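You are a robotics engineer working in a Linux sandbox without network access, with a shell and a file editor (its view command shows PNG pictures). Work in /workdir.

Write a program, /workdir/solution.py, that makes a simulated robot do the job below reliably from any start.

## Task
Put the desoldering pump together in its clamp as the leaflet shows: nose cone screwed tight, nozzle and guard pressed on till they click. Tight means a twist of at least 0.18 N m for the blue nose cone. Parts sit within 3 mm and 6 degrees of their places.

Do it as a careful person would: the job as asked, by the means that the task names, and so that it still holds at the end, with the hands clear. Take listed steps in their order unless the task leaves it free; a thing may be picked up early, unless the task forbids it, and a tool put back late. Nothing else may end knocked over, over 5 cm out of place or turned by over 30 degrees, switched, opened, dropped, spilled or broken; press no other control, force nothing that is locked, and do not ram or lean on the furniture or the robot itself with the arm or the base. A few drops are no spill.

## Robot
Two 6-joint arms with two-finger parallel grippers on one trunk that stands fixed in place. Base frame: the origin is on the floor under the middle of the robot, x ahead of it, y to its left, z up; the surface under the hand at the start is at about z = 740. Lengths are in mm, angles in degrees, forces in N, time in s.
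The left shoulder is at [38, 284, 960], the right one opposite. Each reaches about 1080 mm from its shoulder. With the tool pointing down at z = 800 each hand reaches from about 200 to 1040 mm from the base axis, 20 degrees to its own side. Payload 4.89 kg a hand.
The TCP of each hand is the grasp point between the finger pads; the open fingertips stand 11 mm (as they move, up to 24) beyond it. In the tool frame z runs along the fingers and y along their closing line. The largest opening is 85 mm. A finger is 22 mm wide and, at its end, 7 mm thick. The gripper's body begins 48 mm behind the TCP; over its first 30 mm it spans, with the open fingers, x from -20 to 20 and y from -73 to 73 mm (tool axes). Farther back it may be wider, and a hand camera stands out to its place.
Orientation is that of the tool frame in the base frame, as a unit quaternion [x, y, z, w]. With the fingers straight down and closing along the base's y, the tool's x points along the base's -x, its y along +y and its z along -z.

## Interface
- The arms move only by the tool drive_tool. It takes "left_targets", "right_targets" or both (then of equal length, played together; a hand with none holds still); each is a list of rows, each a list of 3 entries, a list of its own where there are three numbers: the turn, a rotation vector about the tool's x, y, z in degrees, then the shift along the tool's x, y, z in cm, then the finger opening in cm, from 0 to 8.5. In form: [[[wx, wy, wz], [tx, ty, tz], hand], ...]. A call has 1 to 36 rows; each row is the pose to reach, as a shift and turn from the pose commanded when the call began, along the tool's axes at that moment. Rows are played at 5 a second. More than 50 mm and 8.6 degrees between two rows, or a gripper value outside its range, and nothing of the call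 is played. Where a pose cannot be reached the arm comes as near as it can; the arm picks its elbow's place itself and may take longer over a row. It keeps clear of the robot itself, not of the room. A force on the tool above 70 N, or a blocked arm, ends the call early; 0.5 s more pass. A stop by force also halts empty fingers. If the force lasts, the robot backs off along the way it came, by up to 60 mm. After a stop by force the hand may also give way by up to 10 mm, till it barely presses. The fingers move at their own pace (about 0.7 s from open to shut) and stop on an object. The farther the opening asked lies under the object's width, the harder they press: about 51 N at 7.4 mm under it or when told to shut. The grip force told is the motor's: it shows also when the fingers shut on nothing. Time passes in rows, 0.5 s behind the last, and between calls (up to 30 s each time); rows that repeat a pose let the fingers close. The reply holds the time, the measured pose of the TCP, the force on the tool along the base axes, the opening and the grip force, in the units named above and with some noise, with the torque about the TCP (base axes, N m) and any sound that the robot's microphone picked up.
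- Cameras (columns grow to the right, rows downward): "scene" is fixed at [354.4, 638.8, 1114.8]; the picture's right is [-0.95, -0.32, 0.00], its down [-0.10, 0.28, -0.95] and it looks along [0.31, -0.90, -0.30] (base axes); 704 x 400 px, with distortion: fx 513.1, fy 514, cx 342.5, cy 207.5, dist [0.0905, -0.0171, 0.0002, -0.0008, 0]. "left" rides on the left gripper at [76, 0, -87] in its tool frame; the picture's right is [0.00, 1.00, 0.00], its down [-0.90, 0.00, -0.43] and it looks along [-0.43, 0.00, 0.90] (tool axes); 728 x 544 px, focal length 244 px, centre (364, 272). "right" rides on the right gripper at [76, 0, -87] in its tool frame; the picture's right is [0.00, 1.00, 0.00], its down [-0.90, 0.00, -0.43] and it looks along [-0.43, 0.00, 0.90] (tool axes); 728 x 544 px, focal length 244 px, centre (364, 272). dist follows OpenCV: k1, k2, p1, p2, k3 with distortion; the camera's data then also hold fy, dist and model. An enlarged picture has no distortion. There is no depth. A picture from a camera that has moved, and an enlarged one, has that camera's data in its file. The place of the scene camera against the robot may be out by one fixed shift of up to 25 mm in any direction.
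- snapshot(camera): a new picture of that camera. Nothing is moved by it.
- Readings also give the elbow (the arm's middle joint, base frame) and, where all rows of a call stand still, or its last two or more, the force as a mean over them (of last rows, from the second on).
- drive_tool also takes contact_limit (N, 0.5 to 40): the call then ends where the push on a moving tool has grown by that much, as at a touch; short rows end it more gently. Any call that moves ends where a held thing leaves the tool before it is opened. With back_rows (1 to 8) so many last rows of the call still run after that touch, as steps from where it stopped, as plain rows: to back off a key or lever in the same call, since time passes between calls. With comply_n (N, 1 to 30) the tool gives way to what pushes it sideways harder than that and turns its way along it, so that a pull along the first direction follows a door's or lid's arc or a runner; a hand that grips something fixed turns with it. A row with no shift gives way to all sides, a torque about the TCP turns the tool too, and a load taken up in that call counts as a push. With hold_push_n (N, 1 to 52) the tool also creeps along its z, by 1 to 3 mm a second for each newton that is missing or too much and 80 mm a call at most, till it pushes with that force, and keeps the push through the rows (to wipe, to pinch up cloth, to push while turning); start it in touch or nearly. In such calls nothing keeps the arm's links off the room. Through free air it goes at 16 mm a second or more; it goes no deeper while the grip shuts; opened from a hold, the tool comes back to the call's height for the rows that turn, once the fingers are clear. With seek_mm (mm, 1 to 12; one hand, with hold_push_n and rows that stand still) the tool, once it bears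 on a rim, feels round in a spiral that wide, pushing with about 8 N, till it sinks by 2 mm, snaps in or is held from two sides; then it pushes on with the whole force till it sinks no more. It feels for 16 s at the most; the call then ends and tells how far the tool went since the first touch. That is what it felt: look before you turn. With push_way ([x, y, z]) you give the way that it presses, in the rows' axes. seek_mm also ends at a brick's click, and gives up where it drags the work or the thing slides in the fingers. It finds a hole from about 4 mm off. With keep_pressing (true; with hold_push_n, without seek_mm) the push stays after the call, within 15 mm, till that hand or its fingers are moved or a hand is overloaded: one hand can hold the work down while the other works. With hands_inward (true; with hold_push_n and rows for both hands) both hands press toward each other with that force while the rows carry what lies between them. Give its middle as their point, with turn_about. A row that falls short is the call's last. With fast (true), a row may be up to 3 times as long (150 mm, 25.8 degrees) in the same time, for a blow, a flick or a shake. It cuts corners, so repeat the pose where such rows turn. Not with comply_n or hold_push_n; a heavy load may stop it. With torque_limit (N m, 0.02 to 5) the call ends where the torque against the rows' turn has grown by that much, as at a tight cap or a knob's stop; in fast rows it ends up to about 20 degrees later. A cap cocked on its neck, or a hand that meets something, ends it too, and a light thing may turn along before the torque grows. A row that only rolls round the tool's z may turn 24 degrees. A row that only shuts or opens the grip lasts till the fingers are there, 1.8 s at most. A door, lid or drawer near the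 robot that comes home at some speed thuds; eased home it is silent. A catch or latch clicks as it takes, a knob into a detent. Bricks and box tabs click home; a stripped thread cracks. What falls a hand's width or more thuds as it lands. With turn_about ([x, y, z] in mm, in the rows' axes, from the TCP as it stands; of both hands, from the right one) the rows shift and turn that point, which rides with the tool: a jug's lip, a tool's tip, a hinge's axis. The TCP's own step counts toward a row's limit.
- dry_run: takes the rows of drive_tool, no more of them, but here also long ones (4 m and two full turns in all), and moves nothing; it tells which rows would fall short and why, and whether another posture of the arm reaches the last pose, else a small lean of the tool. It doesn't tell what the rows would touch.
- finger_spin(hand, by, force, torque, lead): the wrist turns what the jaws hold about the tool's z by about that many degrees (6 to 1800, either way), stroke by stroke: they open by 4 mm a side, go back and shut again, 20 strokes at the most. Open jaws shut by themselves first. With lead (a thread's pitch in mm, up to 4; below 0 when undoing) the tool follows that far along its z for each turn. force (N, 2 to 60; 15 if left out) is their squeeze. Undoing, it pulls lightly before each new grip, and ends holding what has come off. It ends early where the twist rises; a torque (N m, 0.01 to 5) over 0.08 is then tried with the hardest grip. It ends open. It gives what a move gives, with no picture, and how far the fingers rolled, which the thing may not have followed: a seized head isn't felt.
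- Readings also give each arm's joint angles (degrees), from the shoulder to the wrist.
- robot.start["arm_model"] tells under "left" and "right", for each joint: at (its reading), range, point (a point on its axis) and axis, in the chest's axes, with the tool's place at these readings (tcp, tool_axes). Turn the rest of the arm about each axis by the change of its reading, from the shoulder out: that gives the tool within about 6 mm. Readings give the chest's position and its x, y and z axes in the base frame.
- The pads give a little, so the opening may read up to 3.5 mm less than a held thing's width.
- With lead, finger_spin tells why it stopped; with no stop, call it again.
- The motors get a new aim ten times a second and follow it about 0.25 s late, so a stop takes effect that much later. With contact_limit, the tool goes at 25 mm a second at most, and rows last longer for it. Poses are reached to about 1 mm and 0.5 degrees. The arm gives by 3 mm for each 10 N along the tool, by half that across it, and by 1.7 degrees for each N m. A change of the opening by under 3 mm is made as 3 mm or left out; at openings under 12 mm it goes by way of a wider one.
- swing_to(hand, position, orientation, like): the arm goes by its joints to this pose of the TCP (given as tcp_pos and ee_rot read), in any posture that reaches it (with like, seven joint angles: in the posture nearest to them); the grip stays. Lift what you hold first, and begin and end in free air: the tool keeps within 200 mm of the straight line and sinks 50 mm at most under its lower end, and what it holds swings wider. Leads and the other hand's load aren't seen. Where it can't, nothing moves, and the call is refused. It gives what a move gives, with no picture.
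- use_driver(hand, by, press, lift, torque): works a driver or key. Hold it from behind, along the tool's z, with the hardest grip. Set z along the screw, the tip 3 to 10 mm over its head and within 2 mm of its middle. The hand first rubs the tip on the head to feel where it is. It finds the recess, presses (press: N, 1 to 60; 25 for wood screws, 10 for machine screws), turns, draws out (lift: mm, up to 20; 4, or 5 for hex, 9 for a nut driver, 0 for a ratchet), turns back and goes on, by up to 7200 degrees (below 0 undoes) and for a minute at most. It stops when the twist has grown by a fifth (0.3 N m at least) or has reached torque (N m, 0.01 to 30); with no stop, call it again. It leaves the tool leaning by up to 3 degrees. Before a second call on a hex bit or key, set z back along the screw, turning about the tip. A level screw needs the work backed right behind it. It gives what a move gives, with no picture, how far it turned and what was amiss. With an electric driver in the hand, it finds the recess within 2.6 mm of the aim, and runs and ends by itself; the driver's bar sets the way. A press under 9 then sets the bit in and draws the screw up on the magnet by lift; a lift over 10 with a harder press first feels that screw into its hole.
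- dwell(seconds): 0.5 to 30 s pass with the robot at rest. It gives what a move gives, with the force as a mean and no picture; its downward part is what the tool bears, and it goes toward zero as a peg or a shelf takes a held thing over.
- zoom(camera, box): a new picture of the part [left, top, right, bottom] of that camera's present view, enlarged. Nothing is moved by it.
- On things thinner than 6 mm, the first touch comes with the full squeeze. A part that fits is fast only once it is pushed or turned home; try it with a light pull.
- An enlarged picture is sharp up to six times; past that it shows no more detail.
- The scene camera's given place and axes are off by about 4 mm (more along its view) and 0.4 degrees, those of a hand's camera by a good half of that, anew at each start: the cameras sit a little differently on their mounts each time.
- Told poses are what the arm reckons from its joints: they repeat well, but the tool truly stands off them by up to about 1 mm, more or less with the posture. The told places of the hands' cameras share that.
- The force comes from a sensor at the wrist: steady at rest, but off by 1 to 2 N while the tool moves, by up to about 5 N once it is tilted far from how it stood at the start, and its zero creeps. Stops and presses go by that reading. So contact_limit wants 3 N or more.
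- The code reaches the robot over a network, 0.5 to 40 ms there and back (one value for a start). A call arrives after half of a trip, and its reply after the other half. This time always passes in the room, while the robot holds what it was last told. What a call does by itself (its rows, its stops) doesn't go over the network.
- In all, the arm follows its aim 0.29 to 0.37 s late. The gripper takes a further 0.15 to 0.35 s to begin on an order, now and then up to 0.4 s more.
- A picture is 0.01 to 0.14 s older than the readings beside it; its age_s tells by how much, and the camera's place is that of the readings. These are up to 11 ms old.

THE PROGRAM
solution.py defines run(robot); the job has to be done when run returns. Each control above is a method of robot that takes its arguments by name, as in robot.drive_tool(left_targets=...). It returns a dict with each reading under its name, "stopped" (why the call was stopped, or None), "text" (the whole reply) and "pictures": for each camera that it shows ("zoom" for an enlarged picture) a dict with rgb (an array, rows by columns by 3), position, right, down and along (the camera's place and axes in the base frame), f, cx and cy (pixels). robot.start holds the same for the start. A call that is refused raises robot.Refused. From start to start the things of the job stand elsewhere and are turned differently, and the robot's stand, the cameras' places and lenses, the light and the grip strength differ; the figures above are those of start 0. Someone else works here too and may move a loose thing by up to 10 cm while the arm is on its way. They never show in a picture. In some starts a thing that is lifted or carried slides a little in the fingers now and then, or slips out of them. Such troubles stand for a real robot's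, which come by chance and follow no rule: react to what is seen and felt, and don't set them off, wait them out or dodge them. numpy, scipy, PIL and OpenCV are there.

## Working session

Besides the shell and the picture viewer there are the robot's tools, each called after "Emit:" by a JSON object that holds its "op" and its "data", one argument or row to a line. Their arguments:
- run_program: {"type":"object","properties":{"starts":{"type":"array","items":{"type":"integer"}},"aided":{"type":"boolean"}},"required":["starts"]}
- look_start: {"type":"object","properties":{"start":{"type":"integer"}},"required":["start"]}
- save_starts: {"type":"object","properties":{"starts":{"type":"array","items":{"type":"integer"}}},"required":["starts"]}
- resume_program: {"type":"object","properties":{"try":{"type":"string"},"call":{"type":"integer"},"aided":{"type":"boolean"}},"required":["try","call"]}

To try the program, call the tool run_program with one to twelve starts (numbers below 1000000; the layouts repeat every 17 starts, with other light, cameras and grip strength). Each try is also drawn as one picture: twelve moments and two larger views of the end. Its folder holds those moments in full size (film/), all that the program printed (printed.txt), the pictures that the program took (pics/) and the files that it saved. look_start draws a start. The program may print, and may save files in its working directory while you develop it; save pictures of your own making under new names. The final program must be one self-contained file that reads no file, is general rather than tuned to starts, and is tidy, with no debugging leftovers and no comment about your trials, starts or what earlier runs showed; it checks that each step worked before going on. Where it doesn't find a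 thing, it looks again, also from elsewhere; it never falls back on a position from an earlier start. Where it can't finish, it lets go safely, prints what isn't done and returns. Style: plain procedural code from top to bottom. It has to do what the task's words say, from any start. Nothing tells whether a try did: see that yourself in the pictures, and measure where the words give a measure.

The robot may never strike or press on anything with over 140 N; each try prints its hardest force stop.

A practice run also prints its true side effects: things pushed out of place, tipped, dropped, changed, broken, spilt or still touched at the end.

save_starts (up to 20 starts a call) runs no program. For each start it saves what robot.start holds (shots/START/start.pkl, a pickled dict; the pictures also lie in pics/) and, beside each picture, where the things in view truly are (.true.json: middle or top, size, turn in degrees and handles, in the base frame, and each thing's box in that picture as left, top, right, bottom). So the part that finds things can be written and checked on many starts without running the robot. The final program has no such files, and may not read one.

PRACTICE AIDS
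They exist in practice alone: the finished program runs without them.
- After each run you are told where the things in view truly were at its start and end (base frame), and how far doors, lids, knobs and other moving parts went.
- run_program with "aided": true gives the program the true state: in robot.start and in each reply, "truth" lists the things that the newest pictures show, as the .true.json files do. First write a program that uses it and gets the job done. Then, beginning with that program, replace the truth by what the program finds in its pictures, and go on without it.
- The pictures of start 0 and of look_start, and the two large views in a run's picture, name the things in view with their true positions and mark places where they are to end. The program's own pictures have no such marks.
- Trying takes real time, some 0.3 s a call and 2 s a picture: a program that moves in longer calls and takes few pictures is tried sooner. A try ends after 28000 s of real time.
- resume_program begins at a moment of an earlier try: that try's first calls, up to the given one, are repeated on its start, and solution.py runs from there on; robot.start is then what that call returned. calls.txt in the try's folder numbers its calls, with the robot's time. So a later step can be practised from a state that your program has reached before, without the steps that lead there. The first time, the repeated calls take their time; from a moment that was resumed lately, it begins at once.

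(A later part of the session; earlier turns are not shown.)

```bash
cd /workdir && sed -n 1,420p solution.py
```

```text
"""Put the desoldering pump together in its clamp.

The hand cameras are first calibrated on the barrel. Then each part in the leaflet's order is
found by its colour and outline, picked up, measured in the fingers above the barrel from both
hand cameras, set on, pressed or screwed home, and looked at again before the next one is fetched.

Lengths are in mm and angles in degrees. All parts are turned shapes, so a "thing" is a tuple
(name, centre of its lower end, direction of its axis). A hand's pose is (position, rotation matrix).
"""
import contextlib
import functools
import itertools

import cv2
import numpy as np
from scipy.spatial.distance import cdist
from scipy.spatial.transform import Rotation

UP = np.array([0.0, 0.0, 1.0])
BASE_AXES = np.eye(3)
DOWN_TOOL = np.diag([-1.0, 1.0, -1.0])
SIDE = {"left": 1, "right": -1}
OTHER = {"left": "right", "right": "left"}

# The arms: shoulder place, link lengths and the working ranges of the six moving joints.
SHOULDER = np.array([60.0, 420.0, 960.0])
UPPER_ARM, FOREARM, ARM_OFFSET, WRIST, TOOL = 425.0, 392.0, 134.0, 100.0, 242.0
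JOINT_LOW = np.array([-160, -85, 5, -55, 20, -170])
JOINT_HIGH = np.array([160, 100, 155, 260, 160, 170])
OUTWARD_GIVE = 0.033  # mm for each N by which a hand that pushes down gives way from its shoulder
WIDE_OPEN, HALF_OPEN = 85.0, 50.0
PAD_HALF_WIDTH = 11.0
HOUSING_RADIUS, TRUNK_RADIUS, ELBOW_SPREAD = 62.0, 240.0, 485.0
CAMERA_PLACE, CAMERA_TILT = np.array([76.0, 0.0, -87.0]), 25.5
PICTURE_HALF, FOCAL_LENGTH = np.array([364.0, 272.0]), 244.0

# Half sections (radius, height), anticlockwise. The barrel's heights count from its rim.
PROFILES = {
    "barrel": [(0, -135), (15, -135), (15, -17), (17.95, -17), (17.95, -12), (14.2, -12), (14.2, 0),
               (12.95, 0), (12.95, -107), (0, -107)],
    "spring": [(0, 0), (10.4, 0), (10.4, 93), (0, 93)],
    "piston": [(0, 0), (6, 0), (8.7, 4), (8.7, 18), (12.1, 18), (12.1, 30), (5, 30), (5, 45), (4, 46), (0, 46)],
    "seal": [(6.2, 0), (12, 0), (12, 9), (6.2, 9), (5.25, 8), (5.25, 1)],
    "gasket": [(15, 0), (18.4, 0), (18.4, 4), (15, 4)],
    "nose cone": [(14.6, 0), (18.4, 0), (18.4, 24.6), (8, 44), (3.9, 44), (3.2, 43), (3.2, 30), (14.6, 20)],
    "nozzle": [(0, 0), (2.4, 0), (3.15, 0.8), (3.15, 8), (6.2, 8), (6.2, 17.7), (1.8, 30), (0, 30)],
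    "guard": [(6.9, 0), (8.95, 0), (8.95, 25.5), (7.45, 27), (0, 27), (0, 24), (6.4, 24), (6.4, 0.6)],
    "wide socket": [(9.8, 0), (18.25, 0), (18.25, 20), (9.8, 20)],
    "small socket": [(4, 0), (12.5, 0), (12.5, 12), (4, 12)],
    "peg": [(0, 0), (9, 0), (9, 20), (0, 20)],
    "post": [(0, 0), (8, 0), (8, 8), (0, 8)],
    "ribs": [(0, 0), (17.5, 0), (17.5, 8), (0, 8)],
}
COLOURS = {"barrel": "blue", "spring": "wire", "piston": "orange", "seal": "black", "gasket": "red",
           "nose cone": "glossy blue", "nozzle": "white", "guard": "yellow",
           "wide socket": "board", "small socket": "board"}
SHEEN = {"barrel": 1.0}  # how far in from its outline a thing shows no colour

# The parts in the leaflet's order. Heights on the barrel are those of the part's lower end over the rim.
#   zone, width: the stretch of the part that the pads hold, and how thick it is there
#   squeeze: how far under that width the fingers are told to close
#   floor: how far down the part the fingers may come without meeting the barrel
#   pushes: the forces with which it is pushed home while it is still held
#   base: the piece that it is centred on; entry: the height at which it reaches the top of the stack
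#   aim: the height that it is lowered to; caught: it is on its way in if it gets below this; seat: its place
PARTS = {
    "spring": {"zone": (78, 93), "width": 21.5, "squeeze": 3, "floor": 79, "pushes": (),
               "base": "barrel", "entry": 0, "aim": -77, "caught": -45, "seat": -106.5},
    "piston": {"zone": (30, 45), "width": 10.0, "squeeze": 5, "floor": 34.5, "pushes": (9, 16),
               "base": "barrel", "entry": 0, "aim": -29, "caught": -17, "seat": -31.0},
    "seal": {"zone": (0, 9), "width": 24.0, "squeeze": 4, "floor": -4, "pushes": (),
             "base": "piston", "entry": 17, "aim": 13, "caught": 18, "seat": -2.0},
    "gasket": {"zone": (0, 4), "width": 36.8, "squeeze": 3, "floor": -3, "pushes": (),
               "base": "barrel", "entry": 15, "aim": -11.5, "caught": -5, "seat": -12.0},
    "nose cone": {"zone": (0, 24), "width": 36.8, "squeeze": 4, "floor": 5, "pushes": (),
                  "base": "barrel", "entry": 15, "aim": -5, "caught": -0.8, "seat": -8.0},
    "nozzle": {"zone": (8, 17.7), "width": 12.4, "squeeze": 8, "floor": 9.2, "pushes": (10, 15),
               "base": "nose cone", "entry": 36, "aim": 31, "caught": 37.5, "seat": 28.0},
    "guard": {"zone": (0, 25), "width": 17.9, "squeeze": 8, "floor": 3, "pushes": (10, 16, 22),
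              "base": "nose cone", "entry": 58, "aim": 36, "caught": 49, "seat": 36.5},
}
CLICKING = ("nozzle", "guard")
REVERSIBLE = ("spring", "seal", "gasket")
RESTING_TILTS = {"spring": (0, 90), "piston": (0, 180, 76, 90, 115), "seal": (0, 25, 90), "gasket": (0, 20),
                 "nose cone": (0, 180, 90, 118), "nozzle": (0, 180, 90, 110), "guard": (0, 180, 90)}
PRESS_STEP = 10
THREAD_PITCH = 2.0
TIGHTENING_TORQUE, LEAST_TORQUE = 0.28, 0.23
CLAMP_PUSH = 18
LEANS = (0, 6, 12, 20, 30)
ATTEMPTS = 8

TABLE, RIM = 740.0, 887.0
CLAMP_SIZE, CLAMP_TOP = (116, 96), 752.0
CLAMP_COLUMNS = ((45, 816.0), (24, 832.0))
BOARD_SIZE, BOARD_TOP = (150, 130), 750.0
# The holders on each of the two boards: shape, place in the board's axes, the part it carries and how high.
HOLDERS = ([("wide socket", 35, 30, "piston", 2), ("peg", -35, 30, "spring", 0),
            ("post", -35, -32, "seal", 8), ("ribs", 35, -32, "gasket", 8)],
           [("small socket", -35, -32, "nozzle", 4)])

# The hands keep within this much behind and beside the barrel, clear of the walls round the table.
ROOM_BEHIND, ROOM_BESIDE = 270, 570
CLUTTER_TOP, WALL_TOP = 1010.0, 2000.0

# Maps of the table have cells of 1 mm, rows along x and columns along y.
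MAP_CORNER, MAP_SIZE = np.array([300.0, -700.0]), (900, 1400)


class Setback(Exception):
    """A step did not go as planned, and is to be taken up again from what is then seen."""


# ---------------------------------------------------------------- geometry

def unit(vector):
    vector = np.asarray(vector, float)
    return vector / (np.linalg.norm(vector, axis=-1, keepdims=True) + 1e-12)


def ramp(value, zero, one):
    return np.clip((value - zero) / (one - zero), 0, 1)


def turn(axis, degrees):
    return Rotation.from_rotvec(unit(axis) * np.radians(degrees)).as_matrix()


def level(degrees):
    return np.array([np.cos(np.radians(degrees)), np.sin(np.radians(degrees)), 0.0])


def angle(first, second):
    return np.degrees(np.arccos(np.clip(unit(first) @ unit(second), -1, 1)))


def frame(axis):
    x = unit(np.cross(axis, [0.3, 0.9, 0.1] if abs(axis[1]) < 0.8 else [1, 0, 0.1]))
    return np.column_stack([x, np.cross(axis, x), axis])


def pointing(yaw, pitch=0):
    """The tool straight down, then pitched forward and turned to the left."""
    return turn(UP, yaw) @ turn([0, 1, 0], -pitch) @ DOWN_TOOL


def make_shape(profile):
    """A turned shape: its profile, the profile's normals, a raster of it and points on its skin."""
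    profile = np.array(profile, float)
    low, high, radius = profile[:, 1].min(), profile[:, 1].max(), profile[:, 0].max()
    raster = np.zeros((int((high - low) * 10) + 21, int(radius * 10) + 12), np.uint8)
    cv2.fillPoly(raster, [np.round((profile - [0, low - 1]) * 10).astype(np.int32)], 1)
    steps = np.roll(profile, -1, 0) - profile
    section = np.vstack([start + np.linspace(0, 1, int(np.linalg.norm(step) / 0.7) + 2)[:, None] * step
                         for start, step in zip(profile, steps)])
    rings = [section[:, :1] * level(a) + section[:, 1:] * UP for a in np.arange(0, 360, 40 / radius)]
    return {"profile": profile, "normals": unit(steps[:, ::-1] * [1, -1]), "raster": raster,
            "skin": np.vstack(rings), "low": low, "high": high, "radius": radius}


SHAPES = {name: make_shape(profile) for name, profile in PROFILES.items()}


def inside(shape, points):
    raster = shape["raster"]
    column = np.minimum(np.hypot(points[..., 0], points[..., 1]) * 10 + 0.5, raster.shape[1] - 1)
    row = np.clip((points[..., 2] - shape["low"] + 1) * 10 + 0.5, 0, raster.shape[0] - 1)
    return raster[row.astype(int), column.astype(int)] > 0


def middle(thing):
    name, at, axis = thing
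    return at + axis * (SHAPES[name]["high"] / 2)


def top_of(thing):
    name, at, axis = thing
    return at + axis * SHAPES[name]["high"]


def centred(name, centre, axis):
    return name, centre - axis * (SHAPES[name]["high"] / 2), axis


def flipped(thing):
    return thing[0], top_of(thing), -thing[2]


def skin(thing):
    name, at, axis = thing
    return at + SHAPES[name]["skin"] @ frame(axis).T


def into_tool(pose, thing):
    return thing[0], pose[1].T @ (thing[1] - pose[0]), pose[1].T @ thing[2]


def from_tool(pose, thing):
    return thing[0], pose[0] + pose[1] @ thing[1], pose[1] @ thing[2]


# ---------------------------------------------------------------- the arm and the hand

def shoulder(hand):
    return SHOULDER * [1, SIDE[hand], 1]


def solve_arm(hand, pose):
    """Joint angles for a tool pose (elbow up), the reach left over, and where the wrist's housings and elbow are."""
    position, rotation = pose
    side, z = SIDE[hand], rotation[:, 2]
    wrist = position - TOOL * z - shoulder(hand)
    swing = np.arctan2(wrist[1], wrist[0]) + side * np.arcsin(min(1, ARM_OFFSET / np.hypot(*wrist[:2])))
    out = level(np.degrees(swing))
    across = np.cross(UP, out)
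    offset = unit(np.cross(z, across))
    inner = wrist - WRIST * offset
    span = np.hypot(inner @ out, inner[2])
    elbow = np.arccos(np.clip((span ** 2 - UPPER_ARM ** 2 - FOREARM ** 2) / (2 * UPPER_ARM * FOREARM), -1, 1))
    lift = np.arctan2(inner @ out, inner[2]) - np.arctan2(FOREARM * np.sin(elbow), UPPER_ARM + FOREARM * np.cos(elbow))
    bend = lift + elbow + np.arctan2(offset[2], offset @ out)
    swivel = np.arccos(np.clip(-side * z @ across, -1, 1))
    roll = np.arctan2(side * np.cross(offset, rotation[:, 0]) @ z, -offset @ rotation[:, 0])
    upper_arm = UPPER_ARM * (out * np.sin(lift) + UP * np.cos(lift))
    housings = shoulder(hand) + np.array([wrist, inner, inner + side * ARM_OFFSET * across, upper_arm])
    return np.degrees([-side * swing, lift, elbow, bend, swivel, roll]), UPPER_ARM + FOREARM - span, housings


def arm_pose(hand, joints):
    """The tool's pose at these joint angles."""
    side = SIDE[hand]
    out = level(-side * joints[0])
    inward = -side * np.cross(UP, out)
    lift, elbow, bend, swivel = np.radians(joints[1:5])
    rise = bend - lift - elbow
    offset = out * np.cos(rise) + UP * np.sin(rise)
    z = (out * np.sin(rise) - UP * np.cos(rise)) * np.sin(swivel) + inward * np.cos(swivel)
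    x = turn(-side * z, joints[5]) @ -offset
    links = sum(length * (out * np.sin(slant) + UP * np.cos(slant))
                for length, slant in ((UPPER_ARM, lift), (FOREARM, lift + elbow)))
    position = shoulder(hand) + links + ARM_OFFSET * inward + WRIST * offset + TOOL * z
    return position, np.column_stack([x, np.cross(z, x), z])


def reachable(hand, pose, spare=8, slack=0):
    """Whether a pose leaves some reach to spare, the joints about in their ranges and the elbow off trunk and walls."""
    joints, reach, (*_, elbow) = solve_arm(hand, pose)
    in_range = (joints > JOINT_LOW - slack).all() and (joints < JOINT_HIGH + slack).all()
    return in_range and reach > spare and np.linalg.norm(elbow[:2]) > TRUNK_RADIUS and abs(elbow[1]) < ELBOW_SPREAD


def within_reach(hand, pose, pivot):
    """The pose, leaned toward the shoulder about a pivot as far as the arm needs it."""
    position, rotation = pose
    lean = turn(np.cross(pivot - shoulder(hand), UP), 1.5)
    for _ in range(30):
        if solve_arm(hand, (position, rotation))[1] < 14:
            position, rotation = pivot + lean @ (position - pivot), lean @ rotation
    return position, rotation


def heading(vector):
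    return np.degrees(np.arctan2(vector[1], vector[0]))


def tip_depth(opening):
    """How far the fingertips stand beyond the TCP."""
    return np.sqrt(57.15 ** 2 - (opening / 2 - 6.2) ** 2) - 33.15


def hand_boxes(opening):
    """The hand as boxes (low corner, high corner) in tool axes: fingers first, then body and camera."""
    gap, tip = opening / 2, tip_depth(opening)
    finger = [((-11, gap, tip - 37), (11, gap + 7.5, tip)),
              ((-9, gap, tip - 37), (9, gap + 14, tip - 11)),
              ((-20, gap, -78), (20, min(gap + 42, 73), tip - 35))]
    mirrored = [((x0, -y1, z0), (x1, -y0, z1)) for (x0, y0, z0), (x1, y1, z1) in finger]
    body = [((-20, -45, -78), (20, 45, -48)), ((-42, -45, -190), (42, 45, -78)), ((40, -24, -125), (100, 24, -68))]
    return np.array(finger[:2] + mirrored[:2] + finger[2:] + mirrored[2:] + body, float)


def box_points(boxes, spacing):
    points = []
    for low, high in boxes:
        axes = [np.linspace(a, b, int((b - a) / spacing) + 2) for a, b in zip(low, high)]
        grid = np.stack(np.meshgrid(*axes), -1).reshape(-1, 3)
        points.append(grid[((grid == low) | (grid == high)).any(1)])
    return np.vstack(points)


@functools.lru_cache(maxsize=None)
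def finger_points(opening):
    return box_points(hand_boxes(opening)[:4], 3.5)


@functools.lru_cache(maxsize=None)
def hand_points(opening, spacing=11):
    return box_points(hand_boxes(opening), spacing)

# ---------------------------------------------------------------- reading pictures

def make_view(picture, white, fix, hands):
    """A picture with its corrected camera, its colours against the table's, and the hands' poses."""
    left, _, right = np.linalg.svd([picture["right"], picture["down"], picture["along"]])
    rgb = cv2.GaussianBlur(picture["rgb"].astype(np.float32), (0, 0), 1.1) / white.astype(np.float32)
    total = rgb.sum(2) + 0.06
    view = {"at": np.array(picture["position"], float), "axes": left @ right, "f": picture["f"],
            "centre": np.array([picture["cx"], picture["cy"]]) - 0.5, "hands": hands,
            "tones": np.sqrt(rgb + 0.025) * 210, "light": np.log(total / 3), "tints": {},
            "red": (rgb[..., 0] - rgb[..., 1]) / total, "blue": (rgb[..., 2] - rgb[..., 1]) / total}
    move_camera(view, fix)
    return view


def move_camera(view, change):
    """Shift and turn a view's camera, both in the camera's own axes."""
    view["at"] = view["at"] + change[:3] @ view["axes"]
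    view["axes"] = Rotation.from_rotvec(change[3:], degrees=True).as_matrix() @ view["axes"]


def project(view, points):
    local = (points - view["at"]) @ view["axes"].T
    return view["centre"] + view["f"] * local[..., :2] / np.maximum(local[..., 2:], 1.0)


def ray(view, pixel):
    return unit(np.append((pixel - view["centre"]) / view["f"], 1) @ view["axes"])


def pixels_per_mm(view, point):
    return view["f"] / max(1.0, (point - view["at"]) @ view["axes"][2])


def in_picture(view, pixels):
    return ((pixels > 3) & (pixels < np.array(view["light"].shape[::-1]) - 4)).all(-1)


def sample(image, pixels):
    """The image's values at an array of pixels."""
    flat = pixels.reshape(-1, 2).astype(np.float32)
    rows = np.vstack([flat, np.zeros((-len(flat) % 256, 2), np.float32)]).reshape(-1, 256, 2)
    values = cv2.remap(image, rows, None, cv2.INTER_LINEAR, borderMode=cv2.BORDER_REPLICATE)
    return values.reshape(-1, *image.shape[2:])[:len(flat)].reshape(pixels.shape[:-1] + image.shape[2:])


def disc(diameter):
    return cv2.getStructuringElement(cv2.MORPH_ELLIPSE, (int(diameter) | 1,) * 2)


def coils(view, scale):
    """Where thin grey lines lie close together, as the turns of the spring do."""
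    light, kernel = view["light"], disc(max(4.0, 2.4 * scale))
    thin = cv2.morphologyEx(light, cv2.MORPH_CLOSE, kernel) - cv2.morphologyEx(light, cv2.MORPH_OPEN, kernel)
    warmth = view["red"] - view["blue"]
    grey = cv2.dilate(ramp(warmth, 0.1, 0.03) * ramp(view["blue"], 0.2, 0.12), disc(1.2 * scale))
    wire = ramp(thin, 0.07, 0.2) * grey
    filled = cv2.morphologyEx(wire, cv2.MORPH_CLOSE, disc(6.5 * scale))
    return cv2.GaussianBlur(cv2.morphologyEx(filled, cv2.MORPH_OPEN, disc(8 * scale)), (0, 0), 0.5 * scale)


def tint(view, colour, near=None):
    """How well each pixel has a colour, from 0 to 1. The spring's "wire" needs a point to judge sizes by."""
    if colour not in view["tints"]:
        red, blue, light = view["red"], view["blue"], view["light"]
        warmth = red - blue
        rules = {
            "blue": lambda: ramp(blue, 0.17, 0.25),
            "glossy blue": lambda: (ramp(warmth, 0.0, -0.08) * ramp(blue, 0.03, 0.08) + ramp(blue, 0.12, 0.22)) / 2,
            "cloth": lambda: ramp(blue, 0.11, 0.15),
            "orange": lambda: ramp(warmth, 0.2, 0.3) * ramp(red + 0.4 * blue, 0.01, 0.04) * ramp(blue, -0.08, -0.13),
            "yellow": lambda: ramp(blue, -0.13, -0.2) * ramp(red + 0.4 * blue, 0.04, 0.01),
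            "red": lambda: ramp(red + 0.8 * blue, 0.07, 0.15),
            "white": lambda: ramp(warmth, 0.0, -0.05) * ramp(blue, 0.14, 0.1) * ramp(light, -1.2, -0.7),
            "black": lambda: ramp(warmth, 0.04, -0.02) * ramp(blue, 0.18, 0.13) * ramp(light, -0.5, -0.9),
            "board": lambda: ramp(warmth, 0.05, 0.09) * ramp(warmth, 0.27, 0.21),
            "wood": lambda: ramp(warmth, -0.055, -0.035) * ramp(warmth, 0.27, 0.21),
            "wire": lambda: coils(view, pixels_per_mm(view, near)),
        }
        view["tints"][colour] = rules[colour]().astype(np.float32)
    return view["tints"][colour]


def tones(view, thing):
    """The picture in which a thing's edges are sought."""
    if thing[0] == "spring":
        return np.dstack([tint(view, "wire", middle(thing)) * 100] * 3)
    return view["tones"]


def hidden(view, points, blockers):
    """Which points lie behind a hand or behind one of the blocking things."""
    covered = np.zeros(len(points), bool)
    for position, rotation, opening in view["hands"]:
        eye = (view["at"] - position) @ rotation
        sight = (points - view["at"]) @ rotation + 1e-9
        for low, high in hand_boxes(opening)[:-1]:
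            first, second = (low - eye) / sight, (high - eye) / sight
            enter, leave = np.minimum(first, second).max(1), np.maximum(first, second).min(1)
            covered |= (enter < leave) & (leave > 0) & (enter < 0.997)
    for name, at, axis in blockers:
        local, eye = (points - at) @ frame(axis), (view["at"] - at) @ frame(axis)
        steps, distances = np.r_[np.geomspace(1.0, 55, 37), np.arange(61, 400, 6)], np.linalg.norm(local, axis=1)
        size = np.linalg.norm(SHAPES[name]["profile"], axis=1).max()
        steps = steps[(steps > distances.min(initial=400) - size) & (steps < distances.max(initial=0) + size)]
        covered |= inside(SHAPES[name], local + steps[:, None, None] * unit(eye - local)).any(0)
    return covered


def shape_edges(shape, eye, spacing):
    """Rims and flanks of a shape that face the eye: rows of point, tangent, normal and is-a-silhouette."""
    profile, normals = shape["profile"], shape["normals"]
    rows = []
    for i, (radius, height) in enumerate(profile):
        if radius > 0:
            around = np.linspace(0, 2 * np.pi, max(12, int(2 * np.pi * radius / spacing)), endpoint=False)
            ring = np.column_stack([np.cos(around), np.sin(around), 0 * around])
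            points = radius * ring + height * UP
            below, above = [ring * normal[0] + UP * normal[1] for normal in (normals[i - 1], normals[i])]
            sees_below, sees_above = [((eye - points) * normal).sum(1) > 0 for normal in (below, above)]
            bend = normals[i - 1][0] * normals[i][1] - normals[i - 1][1] * normals[i][0]
```

Emit:
{"op": "run_program", "data": {
  "starts": [300,301,302,303,304,305,306,307,308,309,310,311]
}}

```text
start 300: the program ran to its end; ended at 789 s after 336 calls; force stops 0; side effects: none; picture: runs/033_start300/film.png
truly, at the start (base frame, mm): clamped pump barrel middle [817.0, -31.0, 813.0], turned -17.0 degrees; long steel spring middle [826.0, 207.0, 796.0], turned -85.0 degrees; orange piston middle [832.0, 137.0, 775.0], turned -85.0 degrees; black piston seal middle [764.0, 202.0, 762.0], turned -85.0 degrees; red fibre gasket middle [770.0, 132.0, 760.0], turned -85.0 degrees; blue nose cone middle [887.0, -142.0, 772.0], turned -93.0 degrees; white nozzle middle [850.0, -174.0, 756.0], turned 122.0 degrees; yellow nozzle guard middle [810.0, -234.0, 759.0], turned 1.0 degrees; piston rest middle [799.0, 170.0, 755.0], turned -85.0 degrees; blue work t-shirt middle [876.0, 401.0, 783.0], its own corners (two of the hem, then the upper outer ends) [[1004.0, 355.0, 742.0], [882.0, 404.0, 741.0], [884.0, 535.0, 741.0], [905.0, 292.0, 741.0]], the middle of its top edge [755.0, 413.0, 743.0], 14% lying open
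truly, at the end (base frame, mm): clamped pump barrel middle [817.0, -31.0, 813.0], turned -17.0 degrees; long steel spring middle [818.0, -31.0, 826.0], turned -104.0 degrees; orange piston middle [817.0, -30.0, 878.0], turned -113.0 degrees; black piston seal middle [817.0, -31.0, 889.0], turned -112.0 degrees; red fibre gasket middle [817.0, -31.0, 877.0], turned -97.0 degrees; blue nose cone middle [817.0, -31.0, 901.0], turned -76.0 degrees; white nozzle middle [817.0, -31.0, 930.0], turned -167.0 degrees; yellow nozzle guard middle [817.0, -31.0, 937.0], turned -139.0 degrees; piston rest middle [799.0, 170.0, 755.0], turned -85.0 degrees
The pump is together.

start 301: the program ran to its end; ended at 823 s after 374 calls; force stops 0; side effects: none; picture: runs/033_start301/film.png
truly, at the start (base frame, mm): clamped pump barrel middle [641.0, -72.0, 813.0], turned -155.0 degrees; long steel spring middle [743.0, 152.0, 796.0], turned -101.0 degrees; orange piston middle [730.0, 83.0, 775.0], turned -101.0 degrees; black piston seal middle [682.0, 164.0, 762.0], turned -101.0 degrees; red fibre gasket middle [669.0, 95.0, 760.0], turned -101.0 degrees; blue nose cone middle [656.0, -238.0, 772.0], turned 10.0 degrees; white nozzle middle [612.0, -235.0, 756.0], turned 49.0 degrees; yellow nozzle guard middle [661.0, -287.0, 759.0], turned 124.0 degrees; nozzle rest middle [629.0, -247.0, 751.0], turned -94.0 degrees; piston rest middle [707.0, 123.0, 755.0], turned -101.0 degrees; blue work t-shirt middle [865.0, 311.0, 783.0], its own corners (two of the hem, then the upper outer ends) [[970.0, 224.0, 742.0], [872.0, 311.0, 741.0], [918.0, 434.0, 741.0], [855.0, 199.0, 741.0]], the middle of its top edge [756.0, 363.0, 743.0], 14% lying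 open
truly, at the end (base frame, mm): clamped pump barrel middle [641.0, -71.0, 813.0], turned -155.0 degrees; long steel spring middle [641.0, -72.0, 826.0], turned -145.0 degrees; orange piston middle [641.0, -72.0, 878.0], turned -123.0 degrees; black piston seal middle [641.0, -72.0, 889.0], turned -139.0 degrees; red fibre gasket middle [641.0, -72.0, 877.0], turned -156.0 degrees; blue nose cone middle [641.0, -71.0, 901.0], turned 57.0 degrees; white nozzle middle [641.0, -71.0, 930.0], turned 172.0 degrees; yellow nozzle guard middle [641.0, -72.0, 937.0], turned -138.0 degrees; nozzle rest middle [629.0, -246.0, 751.0], turned -94.0 degrees; piston rest middle [707.0, 123.0, 755.0], turned -101.0 degrees
The pump is together.

start 302: the program ran to its end; ended at 837 s after 360 calls; force stops 0; side effects: none; picture: runs/033_start302/film.png
truly, at the start (base frame, mm): clamped pump barrel middle [846.0, -21.0, 813.0], turned 42.0 degrees; long steel spring middle [917.0, 200.0, 796.0], turned -95.0 degrees; orange piston middle [922.0, 162.0, 773.0], turned -11.0 degrees; black piston seal middle [855.0, 205.0, 762.0], turned -95.0 degrees; red fibre gasket middle [849.0, 135.0, 760.0], turned -95.0 degrees; blue nose cone middle [914.0, -179.0, 772.0], turned -165.0 degrees; white nozzle middle [835.0, -164.0, 756.0], turned -58.0 degrees; yellow nozzle guard middle [827.0, -221.0, 759.0], turned -8.0 degrees
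truly, at the end (base frame, mm): clamped pump barrel middle [785.0, 8.0, 813.0], turned 51.0 degrees; long steel spring middle [785.0, 9.0, 826.0], turned -123.0 degrees; orange piston middle [785.0, 8.0, 878.0], turned -37.0 degrees; black piston seal middle [785.0, 8.0, 889.0], turned -121.0 degrees; red fibre gasket middle [785.0, 8.0, 877.0], turned -124.0 degrees; blue nose cone middle [785.0, 8.0, 901.0], turned -148.0 degrees; white nozzle middle [785.0, 8.0, 930.0], turned -135.0 degrees; yellow nozzle guard middle [785.0, 8.0, 937.0], turned -163.0 degrees
left: the barrel is not where it was
The pump is together.

start 303: the program ran to its end; ended at 883 s after 377 calls; force stops 0; side effects: none; picture: runs/033_start303/film.png
truly, at the start (base frame, mm): clamped pump barrel middle [801.0, -18.0, 813.0], turned -155.0 degrees; long steel spring middle [809.0, 188.0, 796.0], turned -79.0 degrees; orange piston middle [857.0, 35.0, 752.0], turned 24.0 degrees; black piston seal middle [748.0, 176.0, 762.0], turned -79.0 degrees; red fibre gasket middle [762.0, 108.0, 760.0], turned -79.0 degrees; blue nose cone middle [877.0, -222.0, 772.0], turned -110.0 degrees; white nozzle middle [836.0, -130.0, 756.0], turned 15.0 degrees; yellow nozzle guard middle [826.0, -192.0, 759.0], turned -127.0 degrees; blue work t-shirt middle [857.0, 396.0, 783.0], its own corners (two of the hem, then the upper outer ends) [[988.0, 360.0, 742.0], [863.0, 399.0, 741.0], [855.0, 531.0, 741.0], [894.0, 290.0, 741.0]], the middle of its top edge [736.0, 399.0, 743.0], 14% lying open; piston rest middle [786.0, 148.0, 755.0], turned -79.0 degrees; nozzle rest middle [860.0, -189.0, 751.0], turned -88.0 degrees
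truly, at the end (base frame, mm): clamped pump barrel middle [801.0, -18.0, 813.0], turned -155.0 degrees; long steel spring middle [801.0, -17.0, 826.0], turned -102.0 degrees; orange piston middle [801.0, -18.0, 878.0], turned 14.0 degrees; black piston seal middle [801.0, -17.0, 889.0], turned -93.0 degrees; red fibre gasket middle [802.0, -18.0, 877.0], turned -135.0 degrees; blue nose cone middle [801.0, -18.0, 901.0], turned -96.0 degrees; white nozzle middle [801.0, -18.0, 930.0], turned -136.0 degrees; yellow nozzle guard middle [801.0, -18.0, 937.0], turned -137.0 degrees
seal: the fingers did not get hold of the seal
The pump is together.

start 304: the program ran to its end; ended at 742 s after 329 calls; force stops 0; side effects: none; picture: runs/033_start304/film.png
truly, at the start (base frame, mm): clamped pump barrel middle [764.0, -19.0, 813.0], turned 25.0 degrees; long steel spring middle [745.0, 230.0, 796.0], turned -81.0 degrees; orange piston middle [756.0, 161.0, 775.0], turned -81.0 degrees; black piston seal middle [684.0, 220.0, 762.0], turned -81.0 degrees; red fibre gasket middle [695.0, 151.0, 760.0], turned -81.0 degrees; blue nose cone middle [827.0, -225.0, 772.0], turned -59.0 degrees; white nozzle middle [757.0, -160.0, 769.0], turned -73.0 degrees; yellow nozzle guard middle [778.0, -227.0, 763.0], turned -73.0 degrees; nozzle rest middle [798.0, -184.0, 751.0], turned -73.0 degrees; piston rest middle [721.0, 191.0, 755.0], turned -81.0 degrees
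truly, at the end (base frame, mm): clamped pump barrel middle [764.0, -19.0, 813.0], turned 25.0 degrees; long steel spring middle [764.0, -20.0, 826.0], turned -98.0 degrees; orange piston middle [764.0, -19.0, 878.0], turned -107.0 degrees; black piston seal middle [764.0, -19.0, 889.0], turned -107.0 degrees; red fibre gasket middle [764.0, -19.0, 877.0], turned -93.0 degrees; blue nose cone middle [764.0, -19.0, 901.0], turned -43.0 degrees; white nozzle middle [764.0, -19.0, 930.0], turned -54.0 degrees; yellow nozzle guard middle [764.0, -19.0, 937.0], turned -55.0 degrees; piston rest middle [721.0, 191.0, 755.0], turned -81.0 degrees
The pump is together.

start 305: the program ran to its end; ended at 781 s after 339 calls; force stops 0; side effects: none; picture: runs/033_start305/film.png
truly, at the start (base frame, mm): clamped pump barrel middle [694.0, -140.0, 813.0], turned 2.0 degrees; long steel spring middle [833.0, 88.0, 796.0], turned -101.0 degrees; orange piston middle [820.0, 19.0, 775.0], turned -101.0 degrees; black piston seal middle [773.0, 100.0, 762.0], turned -101.0 degrees; red fibre gasket middle [759.0, 32.0, 760.0], turned -101.0 degrees; blue nose cone middle [725.0, -250.0, 772.0], turned -137.0 degrees; white nozzle middle [672.0, -338.0, 756.0], turned 16.0 degrees; yellow nozzle guard middle [669.0, -294.0, 759.0], turned -23.0 degrees; nozzle rest middle [706.0, -298.0, 751.0], turned -101.0 degrees; piston rest middle [797.0, 60.0, 755.0], turned -101.0 degrees
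truly, at the end (base frame, mm): clamped pump barrel middle [695.0, -140.0, 813.0], turned 2.0 degrees; long steel spring middle [695.0, -140.0, 826.0], turned -117.0 degrees; orange piston middle [695.0, -140.0, 878.0], turned -121.0 degrees; black piston seal middle [695.0, -140.0, 890.0], turned -118.0 degrees; red fibre gasket middle [695.0, -140.0, 877.0], turned -55.0 degrees; blue nose cone middle [695.0, -140.0, 901.0], turned -100.0 degrees; white nozzle middle [694.0, -140.0, 930.0], turned -171.0 degrees; yellow nozzle guard middle [694.0, -140.0, 937.0], turned -143.0 degrees; nozzle rest middle [706.0, -298.0, 751.0], turned -101.0 degrees
gasket: the left hand was stopped on its way: stopped in row 7 (left hand): the held thing left the tool; the commanded pose is now the measured one
The pump is together.

start 306: the program ran to its end; ended at 817 s after 344 calls; force stops 0; side effects: none; picture: runs/033_start306/film.png
truly, at the start (base frame, mm): clamped pump barrel middle [634.0, -42.0, 813.0], turned 70.0 degrees; long steel spring middle [664.0, 172.0, 796.0], turned -101.0 degrees; orange piston middle [651.0, 103.0, 775.0], turned -101.0 degrees; black piston seal middle [603.0, 184.0, 762.0], turned -101.0 degrees; red fibre gasket middle [590.0, 115.0, 760.0], turned -101.0 degrees; blue nose cone middle [664.0, -181.0, 772.0], turned -33.0 degrees; white nozzle middle [644.0, -279.0, 756.0], turned -169.0 degrees; yellow nozzle guard middle [615.0, -232.0, 759.0], turned 86.0 degrees; piston rest middle [628.0, 143.0, 755.0], turned -101.0 degrees; blue work t-shirt middle [752.0, 356.0, 783.0], its own corners (two of the hem, then the upper outer ends) [[870.0, 288.0, 742.0], [759.0, 358.0, 741.0], [783.0,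 487.0, 741.0], [761.0, 244.0, 741.0]], the middle of its top edge [635.0, 389.0, 743.0], 14% lying open; nozzle rest middle [624.0, -233.0, 751.0], turned -80.0 degrees; desoldering pump leaflet middle [861.0, -41.0, 873.0], turned -96.0 degrees
truly, at the end (base frame, mm): clamped pump barrel middle [634.0, -42.0, 813.0], turned 70.0 degrees; long steel spring middle [634.0, -42.0, 826.0], turned -140.0 degrees; orange piston middle [634.0, -42.0, 878.0], turned -118.0 degrees; black piston seal middle [634.0, -42.0, 889.0], turned -133.0 degrees; red fibre gasket middle [634.0, -42.0, 877.0], turned 166.0 degrees; blue nose cone middle [634.0, -42.0, 901.0], turned -11.0 degrees; white nozzle middle [634.0, -42.0, 930.0], turned -68.0 degrees; yellow nozzle guard middle [634.0, -42.0, 937.0], turned -148.0 degrees; nozzle rest middle [624.0, -232.0, 751.0], turned -80.0 degrees; piston rest middle [628.0, 143.0, 755.0], turned -101.0 degrees; blue work t-shirt middle [752.0, 356.0, 783.0], its own corners (two of the hem, then the upper outer ends) [[870.0, 288.0, 742.0], [759.0, 358.0, 741.0], [783.0, 487.0, 741.0], [761.0, 244.0, 741.0]], the middle of its top edge [635.0, 389.0, 743.0], 14% lying open
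nozzle: the fingers did not get hold of the nozzle
The pump is together.

start 307: the program ran to its end; ended at 829 s after 358 calls; force stops 0; side effects: none; picture: runs/033_start307/film.png
truly, at the start (base frame, mm): clamped pump barrel middle [631.0, -16.0, 813.0], turned -98.0 degrees; long steel spring middle [697.0, 215.0, 796.0], turned -97.0 degrees; orange piston middle [689.0, 145.0, 775.0], turned -97.0 degrees; black piston seal middle [636.0, 223.0, 762.0], turned -97.0 degrees; red fibre gasket middle [627.0, 153.0, 760.0], turned -97.0 degrees; blue nose cone middle [705.0, -200.0, 772.0], turned 74.0 degrees; white nozzle middle [653.0, -153.0, 756.0], turned -22.0 degrees; yellow nozzle guard middle [631.0, -217.0, 763.0], turned -92.0 degrees; blue work t-shirt middle [778.0, 412.0, 783.0], its own corners (two of the hem, then the upper outer ends) [[899.0, 350.0, 742.0], [784.0, 415.0, 741.0], [803.0, 545.0, 741.0], [792.0, 301.0, 741.0]], the middle of its top edge [660.0, 440.0, 743.0], 14% lying open; nozzle rest middle [664.0, -183.0, 751.0], turned -92.0 degrees; piston rest middle [663.0, 184.0, 755.0], turned -97.0 degrees
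truly, at the end (base frame, mm): clamped pump barrel middle [631.0, -16.0, 813.0], turned -98.0 degrees; long steel spring middle [632.0, -16.0, 826.0], turned -133.0 degrees; orange piston middle [631.0, -16.0, 878.0], turned -114.0 degrees; black piston seal middle [631.0, -16.0, 889.0], turned -129.0 degrees; red fibre gasket middle [631.0, -16.0, 877.0], turned -116.0 degrees; blue nose cone middle [631.0, -16.0, 901.0], turned 94.0 degrees; yellow nozzle guard middle [631.0, -16.0, 937.0], turned -68.0 degrees; piston rest middle [663.0, 184.0, 755.0], turned -97.0 degrees; nozzle rest middle [664.0, -183.0, 751.0], turned -92.0 degrees
nose cone: the nose cone is not where it was
The pump is together.

start 308: the program ran to its end; ended at 807 s after 353 calls; force stops 0; side effects: none; picture: runs/033_start308/film.png
truly, at the start (base frame, mm): clamped pump barrel middle [712.0, 88.0, 813.0], turned -72.0 degrees; long steel spring middle [716.0, 288.0, 796.0], turned -82.0 degrees; orange piston middle [727.0, 219.0, 775.0], turned -82.0 degrees; black piston seal middle [655.0, 279.0, 762.0], turned -82.0 degrees; red fibre gasket middle [665.0, 209.0, 760.0], turned -82.0 degrees; blue nose cone middle [743.0, -136.0, 772.0], turned 141.0 degrees; white nozzle middle [761.0, -68.0, 756.0], turned -123.0 degrees; yellow nozzle guard middle [795.0, -58.0, 759.0], turned -150.0 degrees; blue work t-shirt middle [755.0, 493.0, 783.0], its own corners (two of the hem, then the upper outer ends) [[885.0, 453.0, 742.0], [761.0, 497.0, 741.0], [757.0, 628.0, 741.0], [789.0, 386.0, 741.0]], the middle of its top edge [634.0, 500.0, 743.0], 14% lying open; piston rest middle [692.0, 249.0, 755.0], turned -82.0 degrees; nozzle rest middle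 [757.0, -112.0, 751.0], turned -83.0 degrees
truly, at the end (base frame, mm): clamped pump barrel middle [712.0, 88.0, 813.0], turned -72.0 degrees; long steel spring middle [713.0, 88.0, 826.0], turned -100.0 degrees; orange piston middle [712.0, 88.0, 878.0], turned -108.0 degrees; black piston seal middle [712.0, 88.0, 889.0], turned -107.0 degrees; red fibre gasket middle [712.0, 88.0, 877.0], turned -109.0 degrees; blue nose cone middle [712.0, 88.0, 901.0], turned 161.0 degrees; white nozzle middle [712.0, 88.0, 930.0], turned -135.0 degrees; yellow nozzle guard middle [712.0, 88.0, 937.0], turned -155.0 degrees; blue work t-shirt middle [755.0, 493.0, 783.0], its own corners (two of the hem, then the upper outer ends) [[885.0, 453.0, 742.0], [761.0, 497.0, 741.0], [757.0, 628.0, 741.0], [789.0, 386.0, 741.0]], the middle of its top edge [634.0, 500.0, 743.0], 14% lying open; piston rest middle [692.0, 249.0, 755.0], turned -82.0 degrees
The pump is together.

start 309: the program ran to its end; ended at 870 s after 373 calls; force stops 0; side effects: none; picture: runs/033_start309/film.png
truly, at the start (base frame, mm): clamped pump barrel middle [662.0, -14.0, 813.0], turned 127.0 degrees; long steel spring middle [700.0, 226.0, 796.0], turned -85.0 degrees; orange piston middle [706.0, 156.0, 775.0], turned -85.0 degrees; black piston seal middle [638.0, 221.0, 762.0], turned -85.0 degrees; red fibre gasket middle [644.0, 151.0, 760.0], turned -85.0 degrees; blue nose cone middle [724.0, -206.0, 772.0], turned -88.0 degrees; white nozzle middle [663.0, -174.0, 769.0], turned -88.0 degrees; yellow nozzle guard middle [731.0, -162.0, 759.0], turned -84.0 degrees; blue work t-shirt middle [790.0, 405.0, 783.0], its own corners (two of the hem, then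 the upper outer ends) [[911.0, 342.0, 742.0], [797.0, 407.0, 741.0], [815.0, 537.0, 741.0], [805.0, 293.0, 741.0]], the middle of its top edge [672.0, 432.0, 743.0], 14% lying open; piston rest middle [673.0, 188.0, 755.0], turned -85.0 degrees; nozzle rest middle [696.0, -207.0, 751.0], turned -88.0 degrees; desoldering pump leaflet middle [914.0, 32.0, 873.0], turned -94.0 degrees
truly, at the end (base frame, mm): clamped pump barrel middle [581.0, -27.0, 813.0], turned 126.0 degrees; long steel spring middle [581.0, -27.0, 826.0], turned -117.0 degrees; orange piston middle [581.0, -27.0, 878.0], turned -98.0 degrees; black piston seal middle [582.0, -27.0, 889.0], turned -123.0 degrees; red fibre gasket middle [581.0, -26.0, 877.0], turned -109.0 degrees; blue nose cone middle [581.0, -27.0, 901.0], turned -81.0 degrees; white nozzle middle [581.0, -27.0, 930.0], turned -65.0 degrees; yellow nozzle guard middle [581.0, -27.0, 937.0], turned 168.0 degrees; piston rest middle [673.0, 189.0, 755.0], turned -85.0 degrees
left: the barrel is not where it was
guard: the right hand fell short of its goal
guard: the guard sat badly in the fingers
The pump is together.

start 310: the program ran to its end; ended at 757 s after 331 calls; force stops 0; side effects: none; picture: runs/033_start310/film.png
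truly, at the start (base frame, mm): clamped pump barrel middle [633.0, -99.0, 813.0], turned -97.0 degrees; long steel spring middle [745.0, 129.0, 796.0], turned -94.0 degrees; orange piston middle [740.0, 59.0, 775.0], turned -94.0 degrees; black piston seal middle [683.0, 133.0, 762.0], turned -94.0 degrees; red fibre gasket middle [678.0, 63.0, 760.0], turned -94.0 degrees; blue nose cone middle [672.0, -312.0, 772.0], turned 81.0 degrees; white nozzle middle [638.0, -247.0, 769.0], turned -104.0 degrees; yellow nozzle guard middle [621.0, -315.0, 763.0], turned -104.0 degrees; piston rest middle [713.0, 96.0, 755.0], turned -94.0 degrees; nozzle rest middle [660.0, -289.0, 751.0], turned -104.0 degrees; blue work t-shirt middle [875.0, 288.0, 783.0], its own corners (two of the hem, then the upper outer ends) [[979.0, 200.0, 742.0], [882.0, 289.0, 741.0], [929.0, 411.0, 741.0], [864.0, 177.0, 741.0]], the middle of its top edge [766.0, 341.0, 743.0], 14% lying open
truly, at the end (base frame, mm): clamped pump barrel middle [634.0, -99.0, 813.0], turned -97.0 degrees; long steel spring middle [634.0, -99.0, 826.0], turned -108.0 degrees; orange piston middle [634.0, -99.0, 878.0], turned -118.0 degrees; black piston seal middle [634.0, -99.0, 889.0], turned -118.0 degrees; red fibre gasket middle [633.0, -99.0, 877.0], turned -120.0 degrees; blue nose cone middle [634.0, -99.0, 901.0], turned 110.0 degrees; white nozzle middle [634.0, -99.0, 930.0], turned -72.0 degrees; yellow nozzle guard middle [634.0, -99.0, 937.0], turned -70.0 degrees; nozzle rest middle [660.0, -289.0, 751.0], turned -104.0 degrees
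The pump is together.

start 311: the program ran to its end; ended at 748 s after 326 calls; force stops 0; side effects: none; picture: runs/033_start311/film.png
truly, at the start (base frame, mm): clamped pump barrel middle [648.0, 63.0, 813.0], turned 169.0 degrees; long steel spring middle [661.0, 287.0, 796.0], turned -82.0 degrees; orange piston middle [671.0, 218.0, 775.0], turned -82.0 degrees; black piston seal middle [600.0, 279.0, 762.0], turned -82.0 degrees; red fibre gasket middle [609.0, 209.0, 760.0], turned -82.0 degrees; blue nose cone middle [744.0, -83.0, 772.0], turned -163.0 degrees; white nozzle middle [751.0, -148.0, 756.0], turned 145.0 degrees; yellow nozzle guard middle [691.0, -144.0, 759.0], turned -9.0 degrees; nozzle rest middle [706.0, -127.0, 751.0], turned -78.0 degrees; piston rest middle [636.0, 248.0, 755.0], turned -82.0 degrees; blue work t-shirt middle [729.0, 498.0, 783.0], its own corners (two of the hem, then the upper outer ends) [[857.0, 451.0, 742.0], [736.0, 501.0, 741.0], [739.0, 632.0, 741.0], [757.0, 389.0, 741.0]], the middle of its top edge [609.0, 511.0, 743.0], 14% lying open; desoldering pump leaflet middle [909.0, 122.0, 873.0], turned -85.0 degrees
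truly, at the end (base frame, mm): clamped pump barrel middle [647.0, 64.0, 813.0], turned 169.0 degrees; long steel spring middle [648.0, 63.0, 826.0], turned -97.0 degrees; orange piston middle [648.0, 64.0, 878.0], turned -109.0 degrees; black piston seal middle [648.0, 63.0, 890.0], turned -106.0 degrees; red fibre gasket middle [648.0, 63.0, 877.0], turned -139.0 degrees; blue nose cone middle [647.0, 64.0, 901.0], turned -132.0 degrees; white nozzle middle [647.0, 63.0, 930.0], turned -124.0 degrees; yellow nozzle guard middle [647.0, 63.0, 937.0], turned -163.0 degrees; piston rest middle [636.0, 248.0, 755.0], turned -82.0 degrees; blue work t-shirt middle [729.0, 498.0, 783.0], its own corners (two of the hem, then the upper outer ends) [[857.0, 451.0, 742.0], [736.0, 501.0, 741.0], [739.0, 632.0, 741.0], [757.0, 389.0, 741.0]], the middle of its top edge [609.0, 511.0, 743.0], 14% lying open; nozzle rest middle [706.0, -127.0, 751.0], turned -78.0 degrees
The pump is together.
```

```bash
cd /workdir && ls runs/033_start307 && ls runs/033_start307/pics | grep png | tail -12 && grep -n -i "torque_limit\|finger_spin" runs/033_start307/calls.txt | cut -c1-400 | tail -8; grep -n -i "snap\|click\|thud\|crack" runs/033_start3*/calls.txt | cut -c1-200 | head -40
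```

```text
calls.txt
film
film.png
pics
printed.txt
solution.py
350_zoom.png
359_zoom.png
360_zoom.png
363_zoom.png
372_zoom.png
373_zoom.png
384_zoom.png
385_zoom.png
389_zoom.png
397_zoom.png
398_zoom.png
402_zoom.png
```

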